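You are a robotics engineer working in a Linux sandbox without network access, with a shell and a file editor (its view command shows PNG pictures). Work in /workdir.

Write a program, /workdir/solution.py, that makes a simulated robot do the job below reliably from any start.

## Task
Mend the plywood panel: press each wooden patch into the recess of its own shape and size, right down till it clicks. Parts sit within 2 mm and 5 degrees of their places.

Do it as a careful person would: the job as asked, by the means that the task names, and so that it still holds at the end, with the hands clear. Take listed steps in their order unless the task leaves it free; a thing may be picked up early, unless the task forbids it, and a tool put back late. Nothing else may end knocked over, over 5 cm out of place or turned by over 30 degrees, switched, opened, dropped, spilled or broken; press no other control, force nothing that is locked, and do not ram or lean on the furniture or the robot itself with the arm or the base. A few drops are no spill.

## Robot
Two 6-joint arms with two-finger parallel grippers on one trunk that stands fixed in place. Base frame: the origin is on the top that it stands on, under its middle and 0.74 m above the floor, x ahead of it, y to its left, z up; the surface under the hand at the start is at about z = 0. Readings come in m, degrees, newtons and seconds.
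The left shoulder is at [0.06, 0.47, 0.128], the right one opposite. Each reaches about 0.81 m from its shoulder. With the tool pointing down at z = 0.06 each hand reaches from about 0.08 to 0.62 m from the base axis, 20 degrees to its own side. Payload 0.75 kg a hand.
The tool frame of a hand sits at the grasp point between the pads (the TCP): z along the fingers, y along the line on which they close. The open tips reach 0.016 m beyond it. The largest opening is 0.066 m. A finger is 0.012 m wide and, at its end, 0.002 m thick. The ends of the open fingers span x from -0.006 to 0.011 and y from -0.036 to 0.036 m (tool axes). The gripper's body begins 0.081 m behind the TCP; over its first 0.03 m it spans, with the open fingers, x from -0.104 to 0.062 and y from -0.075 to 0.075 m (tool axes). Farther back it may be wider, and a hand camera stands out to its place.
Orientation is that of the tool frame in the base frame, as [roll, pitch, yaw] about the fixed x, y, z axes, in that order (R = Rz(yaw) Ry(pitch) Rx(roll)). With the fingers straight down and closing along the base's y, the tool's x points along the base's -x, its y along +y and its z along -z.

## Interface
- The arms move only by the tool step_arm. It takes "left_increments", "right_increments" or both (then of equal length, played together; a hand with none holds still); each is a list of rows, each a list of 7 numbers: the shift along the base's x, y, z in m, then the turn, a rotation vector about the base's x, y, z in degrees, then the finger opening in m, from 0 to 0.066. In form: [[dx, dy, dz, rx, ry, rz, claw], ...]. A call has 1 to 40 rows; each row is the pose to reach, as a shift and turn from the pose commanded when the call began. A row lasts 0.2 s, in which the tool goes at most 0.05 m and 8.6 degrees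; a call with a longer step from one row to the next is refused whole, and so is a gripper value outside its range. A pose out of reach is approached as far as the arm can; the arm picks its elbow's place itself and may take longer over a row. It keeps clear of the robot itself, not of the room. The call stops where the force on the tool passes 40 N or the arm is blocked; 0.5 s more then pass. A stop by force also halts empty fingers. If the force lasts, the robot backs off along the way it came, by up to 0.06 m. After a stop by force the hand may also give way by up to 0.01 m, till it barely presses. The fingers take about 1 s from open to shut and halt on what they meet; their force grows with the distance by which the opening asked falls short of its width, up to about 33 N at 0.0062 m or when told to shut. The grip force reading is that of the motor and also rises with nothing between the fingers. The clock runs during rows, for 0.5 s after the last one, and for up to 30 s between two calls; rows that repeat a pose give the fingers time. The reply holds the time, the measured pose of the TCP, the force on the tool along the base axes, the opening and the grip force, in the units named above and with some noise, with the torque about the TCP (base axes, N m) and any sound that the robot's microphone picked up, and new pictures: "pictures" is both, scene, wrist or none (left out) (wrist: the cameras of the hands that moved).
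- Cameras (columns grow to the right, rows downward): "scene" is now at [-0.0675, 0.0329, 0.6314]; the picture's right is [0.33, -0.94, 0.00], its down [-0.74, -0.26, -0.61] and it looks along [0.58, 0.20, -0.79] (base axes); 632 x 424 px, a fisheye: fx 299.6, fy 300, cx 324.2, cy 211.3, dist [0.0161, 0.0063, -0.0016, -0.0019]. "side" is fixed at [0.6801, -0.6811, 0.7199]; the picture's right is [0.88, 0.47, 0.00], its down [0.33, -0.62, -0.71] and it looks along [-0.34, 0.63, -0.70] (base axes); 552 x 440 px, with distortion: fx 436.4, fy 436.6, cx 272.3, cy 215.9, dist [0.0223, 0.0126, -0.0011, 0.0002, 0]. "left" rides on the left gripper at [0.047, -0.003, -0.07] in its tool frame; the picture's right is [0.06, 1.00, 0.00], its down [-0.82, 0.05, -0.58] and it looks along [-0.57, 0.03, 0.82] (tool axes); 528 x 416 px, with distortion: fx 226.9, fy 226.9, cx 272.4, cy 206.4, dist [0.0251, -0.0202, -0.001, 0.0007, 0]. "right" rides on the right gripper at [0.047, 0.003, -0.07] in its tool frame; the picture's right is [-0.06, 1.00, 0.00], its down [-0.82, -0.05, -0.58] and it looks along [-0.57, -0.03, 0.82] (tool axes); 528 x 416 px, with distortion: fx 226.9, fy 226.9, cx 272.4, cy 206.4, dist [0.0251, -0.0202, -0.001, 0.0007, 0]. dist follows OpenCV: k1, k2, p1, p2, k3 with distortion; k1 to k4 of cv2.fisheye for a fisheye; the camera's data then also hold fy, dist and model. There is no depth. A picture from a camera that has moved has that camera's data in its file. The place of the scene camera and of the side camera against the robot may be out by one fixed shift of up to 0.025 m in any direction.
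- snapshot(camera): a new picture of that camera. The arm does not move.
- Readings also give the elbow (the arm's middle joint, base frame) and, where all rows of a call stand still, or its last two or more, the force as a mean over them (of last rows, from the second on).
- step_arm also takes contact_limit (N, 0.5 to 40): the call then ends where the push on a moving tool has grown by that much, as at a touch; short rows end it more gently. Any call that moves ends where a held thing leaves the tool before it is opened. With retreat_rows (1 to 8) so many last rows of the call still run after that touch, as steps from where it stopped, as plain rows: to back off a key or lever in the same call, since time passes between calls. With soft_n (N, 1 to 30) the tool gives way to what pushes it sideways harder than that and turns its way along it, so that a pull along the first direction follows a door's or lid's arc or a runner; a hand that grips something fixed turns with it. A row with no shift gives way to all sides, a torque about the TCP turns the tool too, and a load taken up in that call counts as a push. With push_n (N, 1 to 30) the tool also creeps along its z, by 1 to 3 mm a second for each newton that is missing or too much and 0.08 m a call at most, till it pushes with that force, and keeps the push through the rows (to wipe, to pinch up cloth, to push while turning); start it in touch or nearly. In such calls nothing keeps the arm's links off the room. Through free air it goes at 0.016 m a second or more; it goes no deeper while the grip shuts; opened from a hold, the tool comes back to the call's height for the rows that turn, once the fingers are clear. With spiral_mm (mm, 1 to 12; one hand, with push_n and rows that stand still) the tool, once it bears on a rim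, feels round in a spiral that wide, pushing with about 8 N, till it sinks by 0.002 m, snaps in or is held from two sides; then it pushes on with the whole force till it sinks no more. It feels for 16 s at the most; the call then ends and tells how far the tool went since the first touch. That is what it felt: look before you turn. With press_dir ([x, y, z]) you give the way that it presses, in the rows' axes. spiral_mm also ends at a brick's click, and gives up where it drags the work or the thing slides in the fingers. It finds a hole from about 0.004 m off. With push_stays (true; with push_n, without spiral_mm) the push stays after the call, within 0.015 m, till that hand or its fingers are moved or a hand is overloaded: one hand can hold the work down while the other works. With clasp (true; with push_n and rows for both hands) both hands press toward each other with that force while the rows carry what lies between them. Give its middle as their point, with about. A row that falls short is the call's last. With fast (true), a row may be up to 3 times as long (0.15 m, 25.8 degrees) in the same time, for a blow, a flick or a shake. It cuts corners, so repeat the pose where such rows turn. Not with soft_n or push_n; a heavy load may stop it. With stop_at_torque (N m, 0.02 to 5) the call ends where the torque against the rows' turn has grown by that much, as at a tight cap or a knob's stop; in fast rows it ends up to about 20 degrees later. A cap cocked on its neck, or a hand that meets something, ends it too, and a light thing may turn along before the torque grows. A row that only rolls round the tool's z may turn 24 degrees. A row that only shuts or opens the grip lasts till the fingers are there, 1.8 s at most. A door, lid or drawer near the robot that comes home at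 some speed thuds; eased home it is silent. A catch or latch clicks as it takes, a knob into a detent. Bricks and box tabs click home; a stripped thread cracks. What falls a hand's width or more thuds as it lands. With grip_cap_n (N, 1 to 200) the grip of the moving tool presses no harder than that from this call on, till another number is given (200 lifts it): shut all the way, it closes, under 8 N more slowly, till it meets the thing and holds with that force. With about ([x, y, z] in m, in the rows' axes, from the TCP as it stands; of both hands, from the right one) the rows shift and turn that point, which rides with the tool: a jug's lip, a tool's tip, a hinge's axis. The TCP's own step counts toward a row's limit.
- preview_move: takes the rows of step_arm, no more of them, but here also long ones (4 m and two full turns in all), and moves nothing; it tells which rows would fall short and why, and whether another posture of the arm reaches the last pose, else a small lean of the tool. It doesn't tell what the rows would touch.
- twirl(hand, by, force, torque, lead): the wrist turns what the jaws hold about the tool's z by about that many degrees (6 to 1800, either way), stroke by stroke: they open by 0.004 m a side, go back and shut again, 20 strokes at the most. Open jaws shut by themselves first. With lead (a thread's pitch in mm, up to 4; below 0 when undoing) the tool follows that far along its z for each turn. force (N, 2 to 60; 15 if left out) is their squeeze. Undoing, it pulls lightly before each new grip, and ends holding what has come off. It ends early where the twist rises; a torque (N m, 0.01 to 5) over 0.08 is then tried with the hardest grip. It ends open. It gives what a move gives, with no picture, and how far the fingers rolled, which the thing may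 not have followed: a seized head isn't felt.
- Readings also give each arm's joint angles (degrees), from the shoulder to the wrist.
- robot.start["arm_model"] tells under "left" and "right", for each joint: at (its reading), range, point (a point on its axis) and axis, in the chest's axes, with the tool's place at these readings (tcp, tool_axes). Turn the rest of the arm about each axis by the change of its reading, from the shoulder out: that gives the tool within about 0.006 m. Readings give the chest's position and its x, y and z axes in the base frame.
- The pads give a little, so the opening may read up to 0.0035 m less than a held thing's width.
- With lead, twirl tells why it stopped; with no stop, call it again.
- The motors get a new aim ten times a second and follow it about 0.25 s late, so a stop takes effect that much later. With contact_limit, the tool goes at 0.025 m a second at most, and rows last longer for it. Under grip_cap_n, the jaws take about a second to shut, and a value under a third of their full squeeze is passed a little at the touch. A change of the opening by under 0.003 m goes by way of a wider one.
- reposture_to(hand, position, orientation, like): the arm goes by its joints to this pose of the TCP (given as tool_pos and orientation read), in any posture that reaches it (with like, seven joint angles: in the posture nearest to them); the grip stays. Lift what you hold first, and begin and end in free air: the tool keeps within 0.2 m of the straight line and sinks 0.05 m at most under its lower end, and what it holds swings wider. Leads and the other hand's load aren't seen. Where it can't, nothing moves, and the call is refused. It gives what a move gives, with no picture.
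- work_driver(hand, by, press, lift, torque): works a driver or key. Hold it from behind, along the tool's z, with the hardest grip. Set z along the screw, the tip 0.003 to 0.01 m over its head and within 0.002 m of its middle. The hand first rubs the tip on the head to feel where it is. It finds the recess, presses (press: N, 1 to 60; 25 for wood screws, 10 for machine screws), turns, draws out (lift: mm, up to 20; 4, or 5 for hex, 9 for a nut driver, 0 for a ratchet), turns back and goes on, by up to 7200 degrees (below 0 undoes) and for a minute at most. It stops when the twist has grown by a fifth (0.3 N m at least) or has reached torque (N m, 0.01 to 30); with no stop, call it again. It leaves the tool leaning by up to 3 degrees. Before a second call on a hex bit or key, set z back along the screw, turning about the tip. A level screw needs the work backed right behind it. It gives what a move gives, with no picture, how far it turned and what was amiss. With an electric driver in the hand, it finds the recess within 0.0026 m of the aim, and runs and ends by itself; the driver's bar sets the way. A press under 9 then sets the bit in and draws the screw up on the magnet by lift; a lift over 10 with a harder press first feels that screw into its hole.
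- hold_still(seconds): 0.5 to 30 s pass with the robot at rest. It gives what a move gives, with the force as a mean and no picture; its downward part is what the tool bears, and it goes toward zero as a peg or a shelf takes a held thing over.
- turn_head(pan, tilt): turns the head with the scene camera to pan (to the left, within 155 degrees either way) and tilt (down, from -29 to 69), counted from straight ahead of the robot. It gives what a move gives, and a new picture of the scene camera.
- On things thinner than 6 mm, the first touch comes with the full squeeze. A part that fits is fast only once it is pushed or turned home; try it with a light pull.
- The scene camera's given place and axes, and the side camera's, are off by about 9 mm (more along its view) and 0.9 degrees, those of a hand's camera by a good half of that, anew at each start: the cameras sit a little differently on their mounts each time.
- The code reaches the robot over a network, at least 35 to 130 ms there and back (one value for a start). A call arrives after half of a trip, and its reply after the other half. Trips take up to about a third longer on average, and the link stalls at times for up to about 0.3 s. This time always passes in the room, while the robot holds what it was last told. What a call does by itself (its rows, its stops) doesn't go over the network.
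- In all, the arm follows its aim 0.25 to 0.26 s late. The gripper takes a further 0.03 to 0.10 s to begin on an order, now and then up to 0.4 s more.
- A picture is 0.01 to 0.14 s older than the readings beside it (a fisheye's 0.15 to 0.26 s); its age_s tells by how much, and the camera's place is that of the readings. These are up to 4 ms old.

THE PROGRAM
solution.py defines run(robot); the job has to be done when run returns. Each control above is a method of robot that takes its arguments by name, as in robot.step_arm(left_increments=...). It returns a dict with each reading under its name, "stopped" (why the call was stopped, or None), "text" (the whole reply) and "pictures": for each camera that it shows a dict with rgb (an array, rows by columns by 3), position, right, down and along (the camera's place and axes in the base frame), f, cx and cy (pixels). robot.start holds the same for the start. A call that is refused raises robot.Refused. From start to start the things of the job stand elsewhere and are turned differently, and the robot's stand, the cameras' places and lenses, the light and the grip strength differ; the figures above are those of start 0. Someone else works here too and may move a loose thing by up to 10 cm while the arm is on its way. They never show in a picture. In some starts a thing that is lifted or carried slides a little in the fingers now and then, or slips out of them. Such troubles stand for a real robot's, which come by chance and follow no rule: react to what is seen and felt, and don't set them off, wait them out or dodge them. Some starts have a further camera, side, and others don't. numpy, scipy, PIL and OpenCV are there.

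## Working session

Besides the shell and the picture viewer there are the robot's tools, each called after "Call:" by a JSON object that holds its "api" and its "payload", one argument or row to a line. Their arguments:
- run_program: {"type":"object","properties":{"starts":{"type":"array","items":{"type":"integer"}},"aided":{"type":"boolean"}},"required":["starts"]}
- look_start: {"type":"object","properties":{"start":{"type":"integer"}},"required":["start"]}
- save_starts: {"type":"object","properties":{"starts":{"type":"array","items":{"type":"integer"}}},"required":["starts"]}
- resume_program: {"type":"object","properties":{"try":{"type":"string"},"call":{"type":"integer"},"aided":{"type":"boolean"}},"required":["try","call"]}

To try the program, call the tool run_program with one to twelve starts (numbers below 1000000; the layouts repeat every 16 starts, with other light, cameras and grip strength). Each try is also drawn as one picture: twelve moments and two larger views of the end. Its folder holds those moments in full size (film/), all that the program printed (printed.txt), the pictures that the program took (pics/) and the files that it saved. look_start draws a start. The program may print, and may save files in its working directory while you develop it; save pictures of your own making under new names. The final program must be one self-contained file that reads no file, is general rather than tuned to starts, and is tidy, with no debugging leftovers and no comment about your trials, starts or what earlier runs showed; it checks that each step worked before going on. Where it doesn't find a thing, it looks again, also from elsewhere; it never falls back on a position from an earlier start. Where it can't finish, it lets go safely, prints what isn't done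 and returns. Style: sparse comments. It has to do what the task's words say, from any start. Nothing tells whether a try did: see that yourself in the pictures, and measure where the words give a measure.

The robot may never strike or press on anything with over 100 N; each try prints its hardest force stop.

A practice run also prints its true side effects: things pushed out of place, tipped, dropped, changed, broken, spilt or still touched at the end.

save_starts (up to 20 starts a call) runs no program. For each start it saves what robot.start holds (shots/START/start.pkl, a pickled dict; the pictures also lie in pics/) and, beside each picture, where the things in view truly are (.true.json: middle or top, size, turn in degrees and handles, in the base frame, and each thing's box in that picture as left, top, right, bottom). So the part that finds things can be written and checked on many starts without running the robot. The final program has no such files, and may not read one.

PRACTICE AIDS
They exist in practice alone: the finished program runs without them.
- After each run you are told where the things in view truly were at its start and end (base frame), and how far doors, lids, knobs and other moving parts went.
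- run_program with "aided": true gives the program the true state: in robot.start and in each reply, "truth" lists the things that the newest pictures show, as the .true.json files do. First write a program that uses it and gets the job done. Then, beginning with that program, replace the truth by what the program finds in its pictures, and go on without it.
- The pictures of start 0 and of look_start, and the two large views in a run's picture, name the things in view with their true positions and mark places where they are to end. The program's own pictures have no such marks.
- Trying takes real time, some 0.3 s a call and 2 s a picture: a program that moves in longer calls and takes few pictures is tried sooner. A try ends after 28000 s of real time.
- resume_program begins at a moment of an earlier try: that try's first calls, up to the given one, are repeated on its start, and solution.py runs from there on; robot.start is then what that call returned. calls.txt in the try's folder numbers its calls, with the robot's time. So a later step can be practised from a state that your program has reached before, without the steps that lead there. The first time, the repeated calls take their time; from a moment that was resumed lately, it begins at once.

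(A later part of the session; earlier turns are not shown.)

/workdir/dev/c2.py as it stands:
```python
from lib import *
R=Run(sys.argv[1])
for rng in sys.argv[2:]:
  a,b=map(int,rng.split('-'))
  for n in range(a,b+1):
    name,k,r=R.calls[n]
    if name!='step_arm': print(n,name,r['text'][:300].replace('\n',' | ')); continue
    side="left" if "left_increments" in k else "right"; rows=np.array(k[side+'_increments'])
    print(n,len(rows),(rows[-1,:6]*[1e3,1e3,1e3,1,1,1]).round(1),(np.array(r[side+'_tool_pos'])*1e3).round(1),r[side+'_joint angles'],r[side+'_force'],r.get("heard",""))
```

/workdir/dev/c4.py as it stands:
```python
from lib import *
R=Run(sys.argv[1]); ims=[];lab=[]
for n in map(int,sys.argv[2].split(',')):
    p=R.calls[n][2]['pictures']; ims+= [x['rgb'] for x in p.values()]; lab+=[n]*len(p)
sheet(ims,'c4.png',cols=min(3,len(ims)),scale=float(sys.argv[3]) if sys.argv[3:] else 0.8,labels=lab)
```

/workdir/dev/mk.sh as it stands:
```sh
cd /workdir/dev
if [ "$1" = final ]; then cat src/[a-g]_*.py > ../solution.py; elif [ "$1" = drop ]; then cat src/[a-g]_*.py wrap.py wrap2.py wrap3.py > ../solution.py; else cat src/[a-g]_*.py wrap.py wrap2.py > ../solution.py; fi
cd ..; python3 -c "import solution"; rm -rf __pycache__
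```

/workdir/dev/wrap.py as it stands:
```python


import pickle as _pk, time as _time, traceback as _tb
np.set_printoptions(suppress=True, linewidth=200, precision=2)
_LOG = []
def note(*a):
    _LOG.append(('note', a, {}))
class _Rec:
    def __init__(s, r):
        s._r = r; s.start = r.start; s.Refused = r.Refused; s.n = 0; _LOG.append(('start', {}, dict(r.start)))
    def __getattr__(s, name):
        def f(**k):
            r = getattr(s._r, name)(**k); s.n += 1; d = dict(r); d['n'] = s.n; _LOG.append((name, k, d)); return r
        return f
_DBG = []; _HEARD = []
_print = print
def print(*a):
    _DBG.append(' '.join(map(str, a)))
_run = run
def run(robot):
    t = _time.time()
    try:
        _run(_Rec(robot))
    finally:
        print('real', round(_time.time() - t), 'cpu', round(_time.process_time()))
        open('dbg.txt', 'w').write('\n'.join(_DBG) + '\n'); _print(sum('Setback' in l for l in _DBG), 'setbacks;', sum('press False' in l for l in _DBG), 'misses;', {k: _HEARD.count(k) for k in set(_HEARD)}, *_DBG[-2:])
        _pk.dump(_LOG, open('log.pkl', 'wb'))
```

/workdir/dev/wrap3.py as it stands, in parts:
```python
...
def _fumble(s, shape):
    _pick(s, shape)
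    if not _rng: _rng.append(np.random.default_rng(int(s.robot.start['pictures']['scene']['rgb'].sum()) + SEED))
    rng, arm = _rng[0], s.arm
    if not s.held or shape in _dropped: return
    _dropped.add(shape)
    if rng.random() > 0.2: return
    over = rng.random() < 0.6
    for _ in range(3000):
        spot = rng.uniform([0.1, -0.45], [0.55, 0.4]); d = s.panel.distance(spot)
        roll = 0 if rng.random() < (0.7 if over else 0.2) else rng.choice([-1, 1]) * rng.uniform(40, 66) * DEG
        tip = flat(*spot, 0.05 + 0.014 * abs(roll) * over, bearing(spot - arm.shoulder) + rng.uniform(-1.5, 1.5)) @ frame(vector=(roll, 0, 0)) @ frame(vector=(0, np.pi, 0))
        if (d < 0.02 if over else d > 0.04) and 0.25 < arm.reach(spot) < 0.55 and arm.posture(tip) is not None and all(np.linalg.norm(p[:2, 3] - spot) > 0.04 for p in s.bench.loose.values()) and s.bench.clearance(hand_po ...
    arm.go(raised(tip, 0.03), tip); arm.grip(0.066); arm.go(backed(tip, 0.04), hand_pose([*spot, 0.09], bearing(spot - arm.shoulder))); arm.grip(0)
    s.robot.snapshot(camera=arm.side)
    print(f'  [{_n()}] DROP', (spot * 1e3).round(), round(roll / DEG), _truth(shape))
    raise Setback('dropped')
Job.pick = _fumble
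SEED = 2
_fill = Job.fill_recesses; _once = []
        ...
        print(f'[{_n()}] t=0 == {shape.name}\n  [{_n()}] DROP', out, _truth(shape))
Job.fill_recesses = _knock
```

Call:
{"api": "run_program", "payload": {
  "starts": [7,23],
  "aided": true
}}

```text
start 7: the program ran to its end; ended at 129 s after 70 calls; force stops 0; side effects: none; picture: runs/026_start7/film.png
truly, at the start (base frame, m): large boat patch middle [0.435, -0.441, 0.008], turned -84.0 degrees; small round patch middle [0.176, -0.482, 0.008], turned -12.0 degrees; small butterfly patch middle [0.13, 0.357, 0.008], turned -50.0 degrees; tiny boat patch middle [0.276, 0.242, 0.008], turned 70.0 degrees; large round patch middle [0.332, 0.355, 0.008], turned 57.0 degrees; medium round patch middle [0.353, -0.553, 0.008], turned 102.0 degrees; small boat patch middle [0.345, -0.436, 0.008], turned -150.0 degrees; medium boat patch middle [0.59, 0.179, 0.008], turned 25.0 degrees; large butterfly patch middle [0.369, 0.232, 0.008], turned -130.0 degrees; plywood panel middle [0.35, -0.13, 0.009], turned -90.0 degrees
truly, at the end (base frame, m): large boat patch middle [0.435, -0.441, 0.008], turned -84.0 degrees; small round patch middle [0.176, -0.482, 0.008], turned -12.0 degrees; small butterfly patch middle [0.142, 0.023, 0.008], turned 82.0 degrees; tiny boat patch middle [0.276, 0.242, 0.008], turned 70.0 degrees; large round patch middle [0.332, 0.355, 0.008], turned 57.0 degrees; medium round patch middle [0.353, -0.553, 0.008], turned 102.0 degrees; small boat patch middle [0.345, -0.436, 0.008], turned -150.0 degrees; medium boat patch middle [0.59, 0.179, 0.008], turned 25.0 degrees; large butterfly patch middle [0.369, 0.232, 0.008], turned -130.0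 degrees; plywood panel middle [0.35, -0.13, 0.009], turned -90.0 degrees
0 setbacks; 0 misses; {} Not done: the large boat patch is not home; the medium boat patch is not home; the small boat patch is not home; the tiny boat patch is not home; the large butterfly patch is not home; the small butterfly patch is not home; the large round patch is not home; the medium round patch is not home; the small round patch is not home real 126 cpu 9

start 23: the program ran to its end; ended at 126 s after 64 calls; force stops 0; side effects: none; picture: runs/026_start23/film.png
truly, at the start (base frame, m): large boat patch middle [0.435, -0.441, 0.008], turned -84.0 degrees; small round patch middle [0.176, -0.482, 0.008], turned -12.0 degrees; small butterfly patch middle [0.13, 0.357, 0.008], turned -50.0 degrees; tiny boat patch middle [0.276, 0.242, 0.008], turned 70.0 degrees; large round patch middle [0.332, 0.355, 0.008], turned 57.0 degrees; medium round patch middle [0.353, -0.553, 0.008], turned 102.0 degrees; small boat patch middle [0.345, -0.436, 0.008], turned -150.0 degrees; medium boat patch middle [0.59, 0.179, 0.008], turned 25.0 degrees; large butterfly patch middle [0.369, 0.232, 0.008], turned -130.0 degrees; plywood panel middle [0.35, -0.13, 0.009], turned -90.0 degrees
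truly, at the end (base frame, m): large boat patch middle [0.435, -0.441, 0.008], turned -84.0 degrees; small round patch middle [0.176, -0.482, 0.008], turned -12.0 degrees; small butterfly patch middle [0.144, 0.017, 0.008], turned 81.0 degrees; tiny boat patch middle [0.276, 0.242, 0.008], turned 70.0 degrees; large round patch middle [0.332, 0.355, 0.008], turned 57.0 degrees; medium round patch middle [0.353, -0.553, 0.008], turned 102.0 degrees; small boat patch middle [0.345, -0.436, 0.008], turned -150.0 degrees; medium boat patch middle [0.59, 0.179, 0.008], turned 25.0 degrees; large butterfly patch middle [0.369, 0.232, 0.008], turned -130.0 degrees; plywood panel middle [0.35, -0.13, 0.009], turned -90.0 degrees
0 setbacks; 0 misses; {} Not done: the large boat patch is not home; the medium boat patch is not home; the small boat patch is not home; the tiny boat patch is not home; the large butterfly patch is not home; the small butterfly patch is not home; the large round patch is not home; the medium round patch is not home; the small round patch is not home real 120 cpu 9
```

```bash
cd /workdir/dev; python3 story.py 026; grep -h -E "DROP|grip" ../runs/026_*/dbg.txt
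```

```text
start23 small butterfly |38 DROP(z8 t0) |38 rest
start7 small butterfly |38 DROP(z8 t0) |38 rest
  [38] DROP 133 T[0.116, 0.383, 0.008] yaw -59.0 tilt 0
  [53] grip [ -6.3  -0.   -4.8 -33.5   0.3  -0.1] [0.67, 0.68, 0.73]  0.0235 T[0.138, 0.349, 0.048] yaw -59.0 tilt 0
  [57] grip [ -6.2   0.6  -4.8 -33.5   0.3  -0.2] [0.82, 0.82, 0.82]  0.0234 T[0.141, 0.017, 0.048] yaw 80.0 tilt 1
  [38] DROP 120 T[0.108, 0.398, 0.008] yaw -59.0 tilt 0
  [59] grip [-12.1  -0.7 -19.8 -50.4  -1.4   4.3] [0.34, 0.38, 0.77] SLID 0.0286 T[0.131, 0.36, 0.037] yaw -55.0 tilt 27
  [63] grip [-12.   -1.  -20.  -50.5  -1.5   3.9] [0.69, 0.71, 0.72]  0.0286 T[0.143, 0.022, 0.053] yaw 82.0 tilt 19
```

```bash
cd /workdir/dev; sed -i 's/^SEED = 2/SEED = 5/; s/^Job.fill_recesses = _knock/#Job.fill_recesses = _knock/; s/rng.random() > 0.2: return/rng.random() > 0.3: return/' wrap3.py; sh mk.sh drop
```

```text
(no output)
```

Call:
{"api": "run_program", "payload": {
  "starts": [6,16,18,27,28,30,31,45],
  "aided": true
}}

```text
start 6: the program ran to its end; ended at 800 s after 511 calls; force stops 0; side effects: none; picture: runs/027_start6/film.png
truly, at the start (base frame, m): large boat patch middle [0.629, -0.389, 0.008], turned -21.0 degrees; small round patch middle [0.185, -0.447, 0.008], turned 127.0 degrees; small butterfly patch middle [0.256, 0.414, 0.008], turned -156.0 degrees; tiny boat patch middle [0.192, 0.176, 0.008], turned 99.0 degrees; large round patch middle [0.507, 0.248, 0.008], turned -146.0 degrees; medium round patch middle [0.496, -0.568, 0.008], turned 39.0 degrees; small boat patch middle [0.527, -0.413, 0.008], turned 22.0 degrees; medium boat patch middle [0.62, 0.12, 0.008], turned -140.0 degrees; large butterfly patch middle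 [0.366, 0.277, 0.008], turned -87.0 degrees; plywood panel middle [0.35, -0.13, 0.009], turned -90.0 degrees
truly, at the end (base frame, m): large boat patch middle [0.402, 0.032, 0.02], turned 90.0 degrees; small round patch middle [0.428, -0.072, 0.02], turned 168.0 degrees; small butterfly patch middle [0.39, -0.158, 0.02], turned 90.0 degrees; tiny boat patch middle [0.432, -0.24, 0.02], turned 89.0 degrees; large round patch middle [0.392, -0.318, 0.02], turned 133.0 degrees; medium round patch middle [0.284, 0.056, 0.02], turned 97.0 degrees; small boat patch middle [0.314, -0.042, 0.02], turned 90.0 degrees; medium boat patch middle [0.28, -0.155, 0.02], turned 90.0 degrees; large butterfly patch middle [0.298, -0.282, 0.02], turned -90.0 degrees; plywood panel middle [0.35, -0.13, 0.009], turned -90.0 degrees
5 setbacks; 0 misses; {'snap': 9} All patches have clicked into their recesses. real 999 cpu 39

start 16: the program ran to its end; ended at 821 s after 531 calls; force stops 0; side effects: none; picture: runs/027_start16/film.png
truly, at the start (base frame, m): large boat patch middle [0.564, -0.307, 0.008], turned -31.0 degrees; small round patch middle [0.23, -0.389, 0.008], turned -51.0 degrees; small butterfly patch middle [0.275, 0.369, 0.008], turned 8.0 degrees; tiny boat patch middle [0.28, 0.276, 0.008], turned -122.0 degrees; large round patch middle [0.351, 0.288, 0.008], turned -70.0 degrees; medium round patch middle [0.574, -0.389, 0.008], turned 75.0 degrees; small boat patch middle [0.473, -0.365, 0.008], turned -111.0 degrees; medium boat patch middle [0.641, 0.06, 0.008], turned -147.0 degrees; large butterfly patch middle [0.462, 0.292, 0.008], turned 68.0 degrees; plywood panel middle [0.35, -0.08, 0.009], turned -90.0 degrees
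truly, at the end (base frame, m): large boat patch middle [0.402, 0.082, 0.02], turned 90.0 degrees; small round patch middle [0.428, -0.022, 0.02], turned -36.0 degrees; small butterfly patch middle [0.39, -0.108, 0.02], turned -90.0 degrees; tiny boat patch middle [0.432, -0.19, 0.02], turned -90.0 degrees; large round patch middle [0.392, -0.268, 0.02], turned -160.0 degrees; medium round patch middle [0.284, 0.106, 0.02], turned 70.0 degrees; small boat patch middle [0.314, 0.008, 0.02], turned -90.0 degrees; medium boat patch middle [0.28, -0.105, 0.02], turned 89.0 degrees; large butterfly patch middle [0.298, -0.232, 0.02], turned 90.0 degrees
6 setbacks; 0 misses; {'snap': 9} All patches have clicked into their recesses. real 968 cpu 36

start 18: the program ran to its end; ended at 1860 s after 1228 calls; force stops 0; side effects: none; picture: runs/027_start18/film.png
truly, at the start (base frame, m): large boat patch middle [0.487, -0.401, 0.008], turned -150.0 degrees; small round patch middle [0.295, -0.33, 0.008], turned 66.0 degrees; small butterfly patch middle [0.24, 0.448, 0.008], turned -13.0 degrees; tiny boat patch middle [0.242, 0.282, 0.008], turned -39.0 degrees; large round patch middle [0.331, 0.433, 0.008], turned 176.0 degrees; medium round patch middle [0.457, -0.482, 0.008], turned -12.0 degrees; small boat patch middle [0.344, -0.412, 0.008], turned -114.0 degrees; medium boat patch middle [0.435, 0.401, 0.008], turned 17.0 degrees; large butterfly patch middle [0.483, 0.285, 0.008], turned -8.0 degrees; plywood panel middle [0.35, -0.03, 0.009], turned -90.0 degrees
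truly, at the end (base frame, m): large boat patch middle [0.402, 0.132, 0.02], turned -90.0 degrees; small round patch middle [0.428, 0.028, 0.02], turned 154.0 degrees; small butterfly patch middle [0.39, -0.058, 0.02], turned -90.0 degrees; tiny boat patch middle [0.137, 0.011, 0.01], turned 94.0 degrees; large round patch middle [0.392, -0.218, 0.02], turned 75.0 degrees; medium round patch middle [0.284, 0.275, 0.008], turned 118.0 degrees; small boat patch middle [0.314, 0.058, 0.02], turned -90.0 degrees; medium boat patch middle [0.28, -0.055, 0.02], turned -90.0 degrees; large butterfly patch middle [0.27, 0.149, 0.026], turned -28.0 degrees
27 setbacks; 0 misses; {'snap': 6} Not done: the tiny boat patch is not home; the large butterfly patch is not home; the medium round patch is not home real 2083 cpu 128

start 27: the program ran to its end; ended at 730 s after 464 calls; force stops 0; side effects: none; picture: runs/027_start27/film.png
truly, at the start (base frame, m): large boat patch middle [0.568, -0.25, 0.008], turned 135.0 degrees; small round patch middle [0.151, -0.265, 0.008], turned -82.0 degrees; small butterfly patch middle [0.26, 0.438, 0.008], turned 102.0 degrees; tiny boat patch middle [0.253, 0.312, 0.008], turned 136.0 degrees; large round patch middle [0.441, 0.384, 0.008], turned 177.0 degrees; medium round patch middle [0.358, -0.502, 0.008], turned -107.0 degrees; small boat patch middle [0.319, -0.384, 0.008], turned 94.0 degrees; medium boat patch middle [0.528, 0.26, 0.008], turned -2.0 degrees; large butterfly patch middle [0.358, 0.306, 0.008], turned 116.0 degrees; plywood panel middle [0.3, -0.03, 0.009], turned -90.0 degrees
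truly, at the end (base frame, m): large boat patch middle [0.351, 0.132, 0.02], turned -90.0 degrees; small round patch middle [0.377, 0.028, 0.02], turned -101.0 degrees; small butterfly patch middle [0.339, -0.058, 0.02], turned 90.0 degrees; tiny boat patch middle [0.381, -0.14, 0.02], turned 90.0 degrees; large round patch middle [0.342, -0.218, 0.02], turned 73.0 degrees; medium round patch middle [0.233, 0.156, 0.02], turned 17.0 degrees; small boat patch middle [0.263, 0.058, 0.02], turned 90.0 degrees; medium boat patch middle [0.229, -0.055, 0.02], turned -90.0 degrees; large butterfly patch middle [0.247, -0.182, 0.02], turned 90.0 degrees; taped trimmings bundle middle [0.66, -0.55, 0.02], turned -89.0 degrees
2 setbacks; 0 misses; {'snap': 10, 'pop': 1} All patches have clicked into their recesses. real 906 cpu 32

start 28: the program ran to its end; ended at 724 s after 445 calls; force stops 0; side effects: none; picture: runs/027_start28/film.png
truly, at the start (base frame, m): large boat patch middle [0.447, -0.328, 0.008], turned -172.0 degrees; small round patch middle [0.108, -0.344, 0.008], turned 176.0 degrees; small butterfly patch middle [0.337, 0.425, 0.008], turned 36.0 degrees; tiny boat patch middle [0.151, 0.142, 0.008], turned -67.0 degrees; large round patch middle [0.355, 0.319, 0.008], turned -40.0 degrees; medium round patch middle [0.443, -0.446, 0.008], turned 56.0 degrees; small boat patch middle [0.3, -0.338, 0.008], turned 159.0 degrees; medium boat patch middle [0.478, 0.271, 0.008], turned 136.0 degrees; large butterfly patch middle [0.552, 0.144, 0.008], turned 179.0 degrees; plywood panel middle [0.35, -0.03, 0.009], turned -90.0 degrees
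truly, at the end (base frame, m): 
3 setbacks; 0 misses; {'snap': 9} All patches have clicked into their recesses. real 869 cpu 34

start 30: the program ran to its end; ended at 670 s after 405 calls; force stops 0; side effects: none; picture: runs/027_start30/film.png
truly, at the start (base frame, m): large boat patch middle [0.418, -0.305, 0.008], turned 89.0 degrees; small round patch middle [0.092, -0.193, 0.008], turned -179.0 degrees; small butterfly patch middle [0.364, 0.514, 0.008], turned 119.0 degrees; tiny boat patch middle [0.186, 0.434, 0.008], turned -157.0 degrees; large round patch middle [0.327, 0.383, 0.008], turned 154.0 degrees; medium round patch middle [0.093, -0.244, 0.008], turned 48.0 degrees; small boat patch middle [0.219, -0.255, 0.008], turned 147.0 degrees; medium boat patch middle [0.44, 0.401, 0.008], turned -156.0 degrees; large butterfly patch middle [0.415, 0.328, 0.008], turned 7.0 degrees; plywood panel middle [0.3, 0.02, 0.009], turned -90.0 degrees
truly, at the end (base frame, m): large boat patch middle [0.352, 0.182, 0.02], turned 90.0 degrees; small round patch middle [0.378, 0.078, 0.02], turned -152.0 degrees; small butterfly patch middle [0.34, -0.008, 0.02], turned 90.0 degrees; tiny boat patch middle [0.382, -0.09, 0.02], turned -90.0 degrees; large round patch middle [0.342, -0.168, 0.02], turned 62.0 degrees; medium round patch middle [0.234, 0.206, 0.02], turned 81.0 degrees; small boat patch middle [0.264, 0.108, 0.02], turned -90.0 degrees; medium boat patch middle [0.23, -0.005, 0.02], turned 90.0 degrees; large butterfly patch middle [0.248, -0.132, 0.02], turned -90.0 degrees; taped trimmings bundle middle [0.66, -0.5, 0.02], turned -89.0 degrees
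1 setbacks; 0 misses; {'snap': 9} All patches have clicked into their recesses. real 763 cpu 31

start 31: the program ran to its end; ended at 802 s after 497 calls; force stops 0; side effects: none; picture: runs/027_start31/film.png
truly, at the start (base frame, m): large boat patch middle [0.454, -0.414, 0.008], turned -102.0 degrees; small round patch middle [0.288, -0.365, 0.008], turned -50.0 degrees; small butterfly patch middle [0.164, 0.353, 0.008], turned -58.0 degrees; tiny boat patch middle [0.146, 0.146, 0.008], turned 149.0 degrees; large round patch middle [0.452, 0.228, 0.008], turned -97.0 degrees; medium round patch middle [0.424, -0.529, 0.008], turned -82.0 degrees; small boat patch middle [0.371, -0.393, 0.008], turned 32.0 degrees; medium boat patch middle [0.595, 0.23, 0.008], turned -113.0 degrees; large butterfly patch middle [0.375, 0.258, 0.008], turned 68.0 degrees; plywood panel middle [0.35, -0.08, 0.009], turned -90.0 degrees
truly, at the end (base frame, m): 
5 setbacks; 0 misses; {'snap': 9} All patches have clicked into their recesses. real 994 cpu 39

start 45: the program ran to its end; ended at 738 s after 473 calls; force stops 0; side effects: none; picture: runs/027_start45/film.png
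truly, at the start (base frame, m): large boat patch middle [0.465, -0.43, 0.008], turned -62.0 degrees; small round patch middle [0.189, -0.519, 0.008], turned 41.0 degrees; small butterfly patch middle [0.312, 0.248, 0.008], turned -66.0 degrees; tiny boat patch middle [0.167, 0.151, 0.008], turned -117.0 degrees; large round patch middle [0.397, 0.319, 0.008], turned -13.0 degrees; medium round patch middle [0.286, -0.413, 0.008], turned -115.0 degrees; small boat patch middle [0.387, -0.447, 0.008], turned 108.0 degrees; medium boat patch middle [0.526, 0.241, 0.008], turned 100.0 degrees; large butterfly patch middle [0.394, 0.214, 0.008], turned -11.0 degrees; plywood panel middle [0.35, -0.13, 0.009], turned -90.0 degrees
truly, at the end (base frame, m): large boat patch middle [0.403, 0.032, 0.02], turned 90.0 degrees; small round patch middle [0.429, -0.072, 0.02], turned 126.0 degrees; small butterfly patch middle [0.39, -0.158, 0.02], turned -90.0 degrees; tiny boat patch middle [0.432, -0.24, 0.02], turned -90.0 degrees; large round patch middle [0.392, -0.318, 0.02], turned -121.0 degrees; medium round patch middle [0.285, 0.057, 0.02], turned -27.0 degrees; small boat patch middle [0.315, -0.041, 0.02], turned -90.0 degrees; medium boat patch middle [0.28, -0.154, 0.02], turned 90.0 degrees; large butterfly patch middle [0.298, -0.281, 0.02], turned 90.0 degrees; plywood panel middle [0.35, -0.129, 0.009], turned -90.0 degrees
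3 setbacks; 1 misses; {'snap': 9} All patches have clicked into their recesses. real 874 cpu 41
```

```bash
cd /workdir/dev; python3 story.py 027 | cut -c1-330
```

```text
start16 tiny boat |126 DROP(z8 t0) |143 rest |166 in CLICK
start16 large boat |198 rest |222 !the fingers are not ro |236 T0.13/z25/t0(z8 t0) !it is not where it was |246 CLICK
start16 medium round |344 DROP(z8 t0) |361 rest |383 CLICK
start16 large butterfly |404 !the held thing left th |417 rest |439 CLICK
start16 small butterfly |464 rest !the held thing left th |485 rest |507 CLICK
start18 tiny boat |79 DROP(z10 t90) |93 chg1 T0.69/z15/t83(z10 t90)(z10 t90) rest |119 T0.68/z17/t80(z10 t90) rest |146 T0.75/z13/t81(z10 t90) rest |172 T0.73/z12/t81(z10 t90) rest |197 T0.60/z12/t78(z10 t90) rest |220 T0.81/z13/t82(z10 t90) !the fingers are not ro |237 T0.64/z14/t84(z10 t90) rest |263 T0.82/z13/t81(z10 t90) res
start18 small round |367 DROP(z8 t180) |382 rest |405 CLICK
start18 large butterfly |431 DROP(z26 t0) |447 chg1 T0.46/z26/t0(z26 t0) !it is nowhere to be se |481 chg2 T0.49/z26/t0(z26 t0) T0.48/z26/t0(z26 t0) !it is nowhere to be se |844 T0.47/z27/t0(z26 t0) !it is not where it was |852 chg1 T0.43/z26/t0(z26 t0) !it is nowhere to be se |886 T0.40/z26/t0(z26 t0) !it is not where it was |9
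start18 large boat |521 DROP(z26 t0) |537 chg3 T0.63/z26/t0(z26 t0)(z26 t0) rest |565 CLICK
start18 medium round |610 !the fingers are not ro |623 T0.06/z20/t0(z8 t0) !it is not where it was |629 rest |651 !something lies in the  rest |767 !something lies in the  rest |795 !something lies in the  rest |819 !something lies in the  rest |895 !something lies in the  rest |918 !something lies in the  rest |941 !something l
start27 large boat |123 rest |146 in CLICK
start27 large butterfly |175 rest |194 in CLICK
start27 small round |223 DROP(z26 t0) |243 chg1 rest |268 CLICK
start27 small boat |317 DROP(z26 t0) |334 chg1 T0.58/z25/t0(z26 t0) CLICK
start27 large round |361 rest |380 in !POP CLICK
start28 small boat |34 !the fingers are not ro |46 T0.74/z8/t0(z8 t0)(z8 t0) rest |72 CLICK
start28 medium boat |253 !the held thing left th |265 chg1 CLICK
start28 small butterfly |383 DROP(z8 t180) |398 rest |424 CLICK
start30 large boat |34 rest |55 in CLICK
start30 large butterfly |84 DROP(z26 t0) |100 chg1 T0.63/z25/t0(z26 t0)(z26 t0) CLICK
start31 small round |34 DROP(z8 t180) |52 CLICK
start31 small boat |120 !the fingers are not ro |132 DROP(z13 t90) |158 chg1 T0.86/z20/t86(z13 t90)(z13 t90) rest |187 in CLICK
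start31 tiny boat |217 DROP(z8 t180) |234 CLICK
start31 medium boat |432 DROP(z8 t0) |449 rest |473 CLICK
start45 medium round |34 miss rest |70 CLICK
start45 large boat |134 DROP(z26 t0) |151 chg1 T0.61/z26/t14(z26 t0) T0.51/z27/t0(z26 t0) rest |180 in CLICK
start45 large butterfly |210 DROP(z30 t9) |225 chg1 T0.72/z31/t10(z30 t9) rest |252 CLICK
start45 small round |385 DROP(z8 t0) |404 CLICK
start6 small round |34 !the fingers are not ro |47 rest |73 CLICK
start6 tiny boat |143 DROP(z26 t0) |162 T0.68/z26/t7(z26 t0) rest |186 CLICK
start6 medium round |365 DROP(z15 t90) |381 chg1 T0.78/z20/t84(z15 t90)(z15 t90)(z15 t90)(z15 t90)(z15 t90)(z15 t90) !it does not stay in on |403 !the fingers are not ro |458 rest |478 in CLICK
```

```bash
cd /workdir/dev; python3 story.py 027_start18 "tiny boat" | sed -n 10,44p | cut -c1-150; python3 c2.py 27.18 112-119 | cut -c1-150; python3 story.py 027_start6 "medium round" | sed -n 9,50p | cut -c1-130; python3 story.py 027_start18 "large butterfly" | sed -n 9,20p | cut -c1-130; python3 c4.py 27.18 113,452,454 1
```

```text
 [92] DROP [391. 332.] -41 T[0.353, 0.365, 0.01] yaw 16.0 tilt 90
Setback with the tiny boat patch: dropped
|93
 [93] SEARCH
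 [95] seen medium boat 0.93, large butterfly 0.93, large boat 0.85, small butterfly 0.86, large round 0.86, small round 0.82, medium round 0.72, tiny 
 [95] CHANGES [[379.0, 372.0]]
 [97] seen large round 0.89, large butterfly 0.85, medium boat 0.74
 [99] TILTED 0.69 [378. 370.6 14.6 -15.2 54.8 14.4] tilt 83
 [100] inspect True T[0.353, 0.365, 0.01] yaw 16.0 tilt 90
 [100] grasp left patch [378. 370.6 14.6 -15.2 54.8 14.4] r 0.308 lean 0 open 34 [ 20. 4. 126. -1. 48. 35.] 0.1s
 [102] seen medium boat 0.93, large round 0.92
 [102] inspect True T[0.353, 0.365, 0.01] yaw 16.0 tilt 90
 [102] grasp left patch [377.7 370.3 15.1 -15.4 54.7 14.5] r 0.308 lean 0 open 34 [ 20. 3. 126. -1. 49. 35.] 0.1s
 [104] settle None 1 [-0.21 -0.23 0.45 0.13 0.07 0.02]
 [106] shut 0.0142 seen 0.86 [-2.9 0.1 1. -0.4 56.8 -0.7] z 15.7
 [108] grip [-3. 0. -4.5 0.1 45.2 -0. ] [0.7, 0.74, 0.75] 0.0142 T[0.353, 0.366, 0.044] yaw 16.0 tilt 89
 [111] rest [175. 20. 7.5 0. 0. 100.1] 0.1s
 [113] grip [-3. 0. -4.5 0.1 45.2 -0. ] [0.7, 0.74, 0.75] 0.0142 T[0.158, 0.015, 0.048] yaw 94.0 tilt 40
|119
 [121] grasp right patch [175. 20. 7.5 0. 0. 100.1] r 0.496 lean 0 open 38 [ 78. 35. 78. -1. 69. -23.] 0.3s
 [123] seen 
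 [125] TILTED 0.68 [167.2 14. 16.6 -54.7 -13.6 98.6] tilt 80
 [126] inspect True T[0.148, 0.008, 0.01] yaw 101.0 tilt 90
 [127] grasp right patch [167.2 14. 16.6 -54.7 -13.6 98.6] r 0.488 lean 0 open 38 [ 79. 33. 80. -1. 70. -26.] 0.2s
 [132] settle None 4 [-0.3 1.11 1.08 0.66 -0.25 -0.01]
 [134] shut 0.0142 seen 0.54 [-2.9 -0.7 -0.2 0.3 56.4 -5.4] z 15.6
 [136] grip [-2.9 0. -6.1 -0.2 45.2 -0.1] [0.7, 0.74, 0.75] 0.0142 T[0.147, 0.007, 0.046] yaw 106.0 tilt 91
 [138] rest [160. 20. 7.5 0. 0. 78.5] 0.0s
 [140] grip [-2.9 0. -6.1 -0.2 45.2 -0.1] [0.7, 0.74, 0.75] 0.0142 T[0.142, 0.014, 0.049] yaw 74.0 tilt 41
|146
 [147] grasp right patch [160. 20. 7.5 0. 0. 78.5] r 0.493 lean 0 open 38 [80. 34. 79. -1. 69. 0.] 0.2s
 [149] seen 
 [151] TILTED 0.75 [ 153.7 25.5 13.1 54.7 -14.6 -102.8] tilt 81
 [152] inspect True T[0.136, 0.017, 0.01] yaw 79.0 tilt 90
 [153] grasp right patch [ 153.7 25.5 13.1 54.7 -14.6 -102.8] r 0.497 lean 0 open 38 [81. 35. 77. -1. 70. 5.] 0.2s
112 19 [-191.4 -352.1  -14.7   24.6   47.6   80.7] [168.8  16.2  55.8] [59.4, 37.9, 0.0, 79.3, 43.6, 85.5, 146.3] [-8.8, 15.0, 1.4] 
113 1 [0. 0. 0. 0. 0. 0.] [168.8  16.   55.8] [59.4, 37.9, 0.0, 79.3, 43.6, 85.5, 146.3] [-7.5, 15.5, 1.0] 
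114 4 [ -2.8  -0.6 -35.1  -0.6   0.7   0.3] [166.4  12.4  24.8] [59.5, 41.3, 0.0, 80.2, 45.3, 82.3, 142.8] [2.0, -1.4, 4.3] 
115 2 [ 2.3  2.7 -5.8 -0.1 -0.5  0.2] [166.4  12.6  22.4] [59.5, 41.3, 0.0, 80.6, 45.3, 81.9, 142.5] [5.6, -9.6, 11.4] 
116 2 [ 0.3  1.7 -4.2  1.  -0.1  0.2] [166.5  11.9  21.9] [59.6, 41.1, 0.0, 80.9, 45.3, 81.2, 142.6] [7.0, -13.5, 13.3] 
117 1 [0. 0. 0. 0. 0. 0.] [166.5  11.9  21.9] [59.6, 41.1, 0.0, 80.9, 45.3, 81.1, 142.6] [6.2, -12.5, 12.7] 
118 1 [0. 0. 0. 0. 0. 0.] [166.6  12.   21.9] [59.6, 41.1, 0.0, 80.9, 45.2, 81.1, 142.6] [-1.5, 2.2, -0.4] 
119 6 [40.4  3.1 55.8 -2.4 -1.8  0.2] [204.3  23.3  50.1] [55.4, 40.5, 0.0, 75.9, 42.7, 88.1, 144.2] [-1.1, 0.8, -8.3] 
 [379] shut 0.0 seen 0.82 [-295.6 -436.9 -43.4 -0.2 -2.7 -89.5] z 48.0
 [380] DROP [ 119. -186.] 58 T[0.216, -0.093, 0.015] yaw 59.0 tilt 90
Setback with the medium round patch: dropped
|381
 [381] SEARCH
 [383] seen small butterfly 0.91
 [383] CHANGES [[213.0, -91.0]]
 [385] seen 
 [387] TILTED 0.78 [211.8 -90.4 19.8 47.8 -31.1 55.9] tilt 84
 [388] inspect True T[0.216, -0.093, 0.015] yaw 59.0 tilt 90
 [388] grasp right patch [211.8 -90.4 19.8 47.8 -31.1 55.9] r 0.409 lean 10 open 34 [ 68. 13. 112. -1. 44. 16.] 0.2s
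 [390] seen 
 [390] inspect True T[0.216, -0.093, 0.015] yaw 59.0 tilt 90
 [390] grasp right patch [211.8 -89.9 19.2 47.8 -31.2 56. ] r 0.403 lean -10 open 34 [ 69. 12. 113. -1. 43. -163.] 0.2s
 [393] seen 
 [393] inspect True T[0.216, -0.093, 0.015] yaw 59.0 tilt 90
 [393] grasp right patch [212. -89.6 19. 48. -30.8 56.3] r 0.409 lean 10 open 34 [ 68. 13. 112. -1. 44. 16.] 0.3s
 [396] seen 
 [396] inspect True T[0.216, -0.093, 0.015] yaw 59.0 tilt 90
 [396] grasp right patch [211.9 -90.6 18.9 47.8 -31. 55.9] r 0.403 lean -10 open 34 [ 69. 12. 113. -1. 43. -163.] 0.2s
 [399] seen 
 [399] inspect True T[0.216, -0.093, 0.015] yaw 59.0 tilt 90
 [399] grasp right patch [212. -89.5 18.6 48. -30.7 56.2] r 0.409 lean 10 open 38 [ 68. 13. 112. -1. 44. 16.] 0.3s
 [402] seen 
 [402] inspect True T[0.216, -0.093, 0.015] yaw 59.0 tilt 90
Setback with the medium round patch: it does not stay in one place
|403
 [403] grasp right patch [212.1 -90.6 18.5 47.7 -31. 55.8] r 0.408 lean 10 open 38 [ 68. 13. 112. -1. 44. 16.] 0.3s
 [405] seen 
 [405] inspect True T[0.216, -0.093, 0.015] yaw 59.0 tilt 90
 [405] grasp right patch [211.9 -91. 18.3 47.5 -31.3 55.4] r 0.408 lean 10 open 38 [ 68. 13. 112. -1. 44. 17.] 0.3s
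 [409] settle None 3 [-0.61 -0. -0.67 0.1 0.1 -0.19]
Setback with the medium round patch: the fingers are not round it
|458
 [458] grasp right patch [211.9 -91. 18.3 47.5 -31.3 55.4] r 0.407 lean -10 open 38 [66. 24. 93. 3. 71. 12.] 0.3s
 [460] seen 
 [460] inspect True T[0.216, -0.093, 0.015] yaw 59.0 tilt 90
 [460] grasp right patch [212.6 -89.8 18.5 47.6 -31. 55.6] r 0.409 lean -10 open 38 [66. 25. 93. 3. 71. 12.] 0.3s
 [464] settle None 3 [-0.15 0.36 -0.36 1.12 -0.37 0.16]
 [466] shut 0.014 seen 0.67 [ -1.4 -0.3 -1.9 -1.3 -56.7 -1.4] z 18.5
 [468] grip [-1.3 0. -9.9 -0.4 45.1 0. ] [0.61, 0.65, 0.71] 0.014 T[0.218, -0.093, 0.045] yaw 58.0 tilt 90
 [470] rest [145. 0. 7.5 0. 0. 79.5] 0.0s
 [445] shut 0.0 seen 0.31 [ -6.4 258.6 -51.1 6.4 6.8 48.8] z 38.6
 [446] DROP [295. 147.] 53 T[0.274, 0.144, 0.026] yaw -28.0 tilt 0
Setback with the large butterfly patch: dropped
|447
 [447] SEARCH
 [449] seen medium boat 0.93, large boat 0.85, small butterfly 0.87, large round 0.80, medium round 0.72, large butterfly 0.58, ti
 [449] CHANGES [[289.0, 145.0]]
 [451] seen 
 [453] TILTED 0.46 [294.6 150.5 26.5 0.1 0. 150.8] tilt 0
 [454] inspect False T[0.274, 0.144, 0.026] yaw -28.0 tilt 0
 [454] seen large butterfly 0.58
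 [456] seen medium boat 0.92, large round 0.75
```

```bash
cd /workdir/dev; wc -l src/*; cat mk.sh; cat src/a_base.py src/b_view.py
```

```text
  200 src/a_base.py
   96 src/b_view.py
  157 src/c_panel.py
  180 src/d_patch.py
  292 src/e_arm.py
  151 src/f_plan.py
  386 src/g_job.py
 1462 total
cd /workdir/dev
if [ "$1" = final ]; then cat src/[a-g]_*.py > ../solution.py; elif [ "$1" = drop ]; then cat src/[a-g]_*.py wrap.py wrap2.py wrap3.py > ../solution.py; else cat src/[a-g]_*.py wrap.py wrap2.py > ../solution.py; fi
cd ..; python3 -c "import solution"; rm -rf __pycache__
"""Mend the plywood panel: press every patch into its own recess till it clicks.

The panel is the measuring standard: its edges and recesses place the head camera and
calibrate both arms. Places are in metres, with the table top at z = 0.
"""
from copy import copy
from dataclasses import dataclass
from functools import lru_cache
from itertools import product

import cv2
import numpy as np
from scipy.optimize import linear_sum_assignment
from scipy.spatial import cKDTree
from scipy.spatial.transform import Rotation

PANEL_SIZE = (0.46, 0.24)
PANEL_TOP = 0.018
THICKNESS = 0.015
RECESS_DEPTH = 0.006
CHAMFER = 0.001
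RIM_GAP = 0.0011
TABLE_MIDDLE, TABLE_EXTENT = (0.37, 0.0), (0.42, 0.64)
TIP_REACH = 0.016
PAD_OFFSET = 0.003
WIDE_OPEN = 0.066
RELEASE = 0.018
FOOT_RADIUS, UPRIGHT_REACH = 0.108, 0.15  # how near to its shoulder a leaning and an upright hand get
HOVER = 0.07
CARRY_HEIGHT = 0.05
TOUCH_FORCE, PRESS_FORCE = 12, 22
CELL = 0.002
GLARE = 0.4  # pixels by which a bright face spreads over its dark border
UP = np.array([0.0, 0.0, 1.0])
DEG = np.pi / 180
ON_EDGE = 55 * DEG


# ---------------------------------------------------------------- geometry

def turn(vector):
    return cv2.Rodrigues(np.array(vector, float))[0]


def turn_vector(matrix):
    return Rotation.from_matrix(matrix[:3, :3]).as_rotvec()


def frame(position=(0, 0, 0), vector=(0, 0, 0)):
    pose = np.eye(4)
    pose[:3, :3], pose[:3, 3] = turn(vector), position
    return pose


def flat(x, y, z, yaw=0.0):
    return frame((x, y, z), (0, 0, yaw))


def raised(pose, height):
    return frame(UP * height) @ pose


def nudged(pose, change):
    """The pose shifted by change[:3] and turned about its own origin by change[3:6]."""
    moved = pose.copy()
    moved[:3, :3] = turn(change[3:6]) @ pose[:3, :3]
    moved[:3, 3] += change[:3]
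    return moved


def difference(goal, pose):
    return np.r_[goal[:3, 3] - pose[:3, 3], turn_vector(goal[:3, :3] @ pose[:3, :3].T)]


def carry(pose, points):
    return points @ pose[:3, :3].T + pose[:3, 3]


def local(pose, points):
    return (points - pose[:3, 3]) @ pose[:3, :3]


def yaw_of(pose):
    return np.arctan2(pose[1, 0], pose[0, 0])


def bearing(vector):
    return np.arctan2(vector[1], vector[0])


def heading(angle):
    return np.array([np.cos(angle), np.sin(angle)])


def tilt_of(pose):
    return np.arccos(min(abs(pose[2, 2]), 1))


def wrapped(angle, period=2 * np.pi):
    return (angle + period / 2) % period - period / 2


def unit(vectors):
    return vectors / (np.linalg.norm(vectors, axis=-1, keepdims=True) + 1e-12)


def at_height(points, z):
    return np.concatenate([points, np.full(points.shape[:-1] + (1,), z)], -1)


def robust_fit(errors, start, spread, scale, rounds=3):
    """Gauss-Newton with Cauchy weights and a zero-mean prior; gives values and information."""
    values, spread = np.array(start, float), np.array(spread, float)
    for _ in range(rounds):
        now = errors(values)
        slope = np.array([errors(values + step) - now for step in np.diag(spread * 1e-3)]).T * 1e3
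        weight = 1 / (scale ** 2 + now ** 2)
        information = slope.T @ (slope * weight[:, None])
        pull = slope.T @ (weight * now) + values / spread
        values = values - spread * np.linalg.solve(information + np.eye(len(values)), pull)
    return values, information / np.outer(spread, spread)


@dataclass(frozen=True)
class Shape:
    name: str
    kind: str
    length: float
    width: float

    def corners(self):
        """The outline, counter-clockwise, with the long axis along x."""
        a, b = self.length / 2, self.width / 2
        if self.kind == "round":
            half = a * heading(np.arange(16) * np.pi / 16).T
        elif self.kind == "boat":
            radius = (a * a + b * b) / (2 * b)
            arc = np.arcsin(a / radius) * np.linspace(1, -1, 7)[:-1]
            half = np.c_[radius * np.sin(arc), radius * np.cos(arc) - radius + b]
        elif self.kind == "butterfly":
            half = np.array([[a, -b], [a, b], [0, b / 2]])
        else:
            half = np.array([[a, -b], [a, b]])
        return np.r_[half, -half]

    @lru_cache(maxsize=None)
    def rim(self, count):
        """About so many points along the outline, with their outward normals."""
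        corners = self.corners()
        sides = np.roll(corners, -1, 0) - corners
        lengths = np.linalg.norm(sides, axis=1)
        shares = np.maximum(1, np.round(count * lengths / lengths.sum())).astype(int)
        along = np.concatenate([(np.arange(n) + 1) / (n + 1) for n in shares])
        sides = np.repeat(sides, shares, 0)
        points = np.repeat(corners, shares, 0) + sides * along[:, None]
        return at_height(points, 0.0), at_height(unit(sides[:, ::-1] * [1, -1]), 0.0)

    def body(self, pose):
        return carry(pose, np.vstack([at_height(self.corners(), z * THICKNESS) for z in (-0.5, 0.5)]))

    def gap(self, pose, points):
        """The least distance of these points from the outline, seen from above; negative inside."""
        shadow = np.float32(self.body(pose)[:, :2] * 1000)
        outline = cv2.convexHull(shadow) if tilt_of(pose) > 10 * DEG else shadow[:len(shadow) // 2]
        return min((-cv2.pointPolygonTest(outline, spot, True) / 1000
                    for spot in (points[:, :2] * 1000).tolist()), default=1.0)

    def girth(self):
        """The opening of fingers that hold it squarely across its middle."""
        return self.width / 2 + 0.003 if self.kind == "butterfly" else self.width - 0.0013

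    def moments(self):
        return blob_moments(self.corners())[2]


BOARD = Shape("panel", "rectangle", *PANEL_SIZE)
CLEAT = Shape("cleat", "rectangle", 0.07, 0.02)
CLEAT_POSES = [flat(x, y, -0.012) for x in (-0.149, 0.149) for y in (-0.13, 0.13)]
CLEAT_POSES += [flat(x, 0, -0.012, np.pi / 2) for x in (-0.24, 0.24)]
SHAPES = (
    Shape("large boat", "boat", 0.096, 0.038),
    Shape("medium boat", "boat", 0.079, 0.032),
    Shape("small boat", "boat", 0.063, 0.026),
    Shape("tiny boat", "boat", 0.048, 0.021),
    Shape("large butterfly", "butterfly", 0.074, 0.040),
    Shape("small butterfly", "butterfly", 0.054, 0.030),
    Shape("large round", "round", 0.040, 0.040),
    Shape("medium round", "round", 0.030, 0.030),
    Shape("small round", "round", 0.020, 0.020),
)


def blob_moments(polygon):
    """Centre, direction of the long axis, and the spreads along and across it."""
    m = cv2.moments(np.float32(polygon * 1000))
    spreads, axes = np.linalg.eigh(np.array([[m["mu20"], m["mu11"]], [m["mu11"], m["mu02"]]]))
    centre = np.array([m["m10"], m["m01"]]) / m["m00"]
    return centre / 1000, bearing(axes[:, 1]), np.sqrt(abs(spreads[::-1]) / m["m00"]) / 1000


# ---------------------------------------------------------------- pictures

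def disc(radius):
    return cv2.getStructuringElement(cv2.MORPH_ELLIPSE, (2 * radius + 1, 2 * radius + 1))


def sample(image, pixels, method=cv2.INTER_LINEAR):
    pixels = np.float32(np.clip(pixels, -1e4, 1e4))
    return cv2.remap(image, pixels[..., 0], pixels[..., 1], method, borderMode=cv2.BORDER_REPLICATE)


def grid_round(middle, extent):
    low, high = np.subtract(middle, extent), np.add(middle, extent)
    return np.stack(np.meshgrid(np.arange(low[0], high[0], CELL), np.arange(low[1], high[1], CELL)), -1)


def outlines(mask, grid):
    """The borders of the sizeable blobs in a mask that lies on this grid of places."""
    mask = cv2.morphologyEx(np.uint8(mask), cv2.MORPH_OPEN, disc(2))
    found = cv2.findContours(mask, cv2.RETR_EXTERNAL, cv2.CHAIN_APPROX_NONE)[0]
    return [grid[line[:, 0, 1], line[:, 0, 0]] for line in sorted(found, key=cv2.contourArea, reverse=True)
            if cv2.contourArea(line) > 20]


class View:
    """One picture, its lens and the best known pose of its camera."""

    def __init__(self, picture):
        self.rgb = cv2.GaussianBlur(np.float32(picture["rgb"]), (0, 0), 0.7)
        axes = np.array([picture["right"], picture["down"], picture["along"]], float).T
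        self.pose = frame(picture["position"], turn_vector(axes))
        self.focal = np.array([picture["f"], picture.get("fy", picture["f"])], float)
        self.centre = np.array([picture["cx"], picture["cy"]], float)
        self.dist = np.r_[picture.get("dist", ()), np.zeros(5)][:5]
        self.fisheye = picture.get("model") == "fisheye"
        self.soft = cv2.GaussianBlur(self.rgb, (0, 0), 1.2)
        red, green, blue = cv2.split(np.log(self.rgb + 4))
        warmth, burnt_out = red - (green + blue) / 2, np.clip((self.rgb[..., 0] - 210) / 30, 0, 1)
        self.warmth = np.dstack([warmth + 0.25 * burnt_out, warmth])  # against the table, against the panel
        self.hidden = np.ones(warmth.shape, np.uint8)
        self.hidden[3:-3, 3:-3] = 0

    def without(self, bodies):
        """This view, blind where it shows the convex bodies with these corners."""
        view = copy(self)
        view.hidden = self.hidden.copy()
        for corners in bodies:
            hull = [cv2.convexHull(np.int32(self.project(corners)))]
            cv2.fillPoly(view.hidden, hull, 1)
            cv2.polylines(view.hidden, hull, True, 1, 7)
        return view

    def project(self, points, pose=None):
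        seen = local(self.pose if pose is None else pose, points)
        depth = np.maximum(seen[..., 2], 1e-3)
        x, y = seen[..., 0] / depth, seen[..., 1] / depth
        square, k = x * x + y * y + 1e-12, self.dist
        if self.fisheye:
            angle = np.arctan(np.sqrt(square))
            gain = angle * np.polyval([k[3], k[2], k[1], k[0], 1], angle ** 2) / np.sqrt(square)
            u, v = x * gain, y * gain
        else:
            capped = np.minimum(square, 2.6)
            gain = 1 + capped * (k[0] + capped * (k[1] + capped * k[4]))
            u = x * gain + 2 * k[2] * x * y + k[3] * (square + 2 * x * x)
            v = y * gain + 2 * k[3] * x * y + k[2] * (square + 2 * y * y)
        return np.stack([u, v], -1) * self.focal + self.centre

    def shows(self, points):
        return sample(self.hidden, self.project(points)[None], cv2.INTER_NEAREST)[0] == 0

    def crossings(self, points, normals, axis=UP):
        """The pixels of outline points and the outline's outward direction at each."""
        pixels = self.project(points)
        along = unit(self.project(points + 1e-4 * np.cross(axis, normals)) - pixels)
        across = along[:, ::-1] * [1, -1]
        outward = self.project(points + 1e-4 * normals) - pixels
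        return pixels, across * np.sign(np.sum(across * outward, 1, keepdims=True))


def peaks(steps, strength, allowed):
    """Sub-pixel place and height of the highest allowed local maximum in each row."""
    before, middle, after = strength[:, :-2], strength[:, 1:-1], strength[:, 2:]
    score = middle * allowed[:, 1:-1] * (middle >= before) * (middle >= after)
    best = np.arange(len(score)), score.argmax(1)
    bend = np.minimum(before[best] - 2 * middle[best] + after[best], -1e-6)
    shift = np.clip((before[best] - after[best]) / bend / 2, -1, 1)
    return steps[1:-1][best[1]] + shift * (steps[1] - steps[0]), score[best]


def misfit(view, points, edges, pose=None):
    """Pixel distances of model points from the edges found for them."""
    found, pixels, across = edges
    return np.sum((view.project(points[found], pose) - pixels[found]) * across[found], 1)
```

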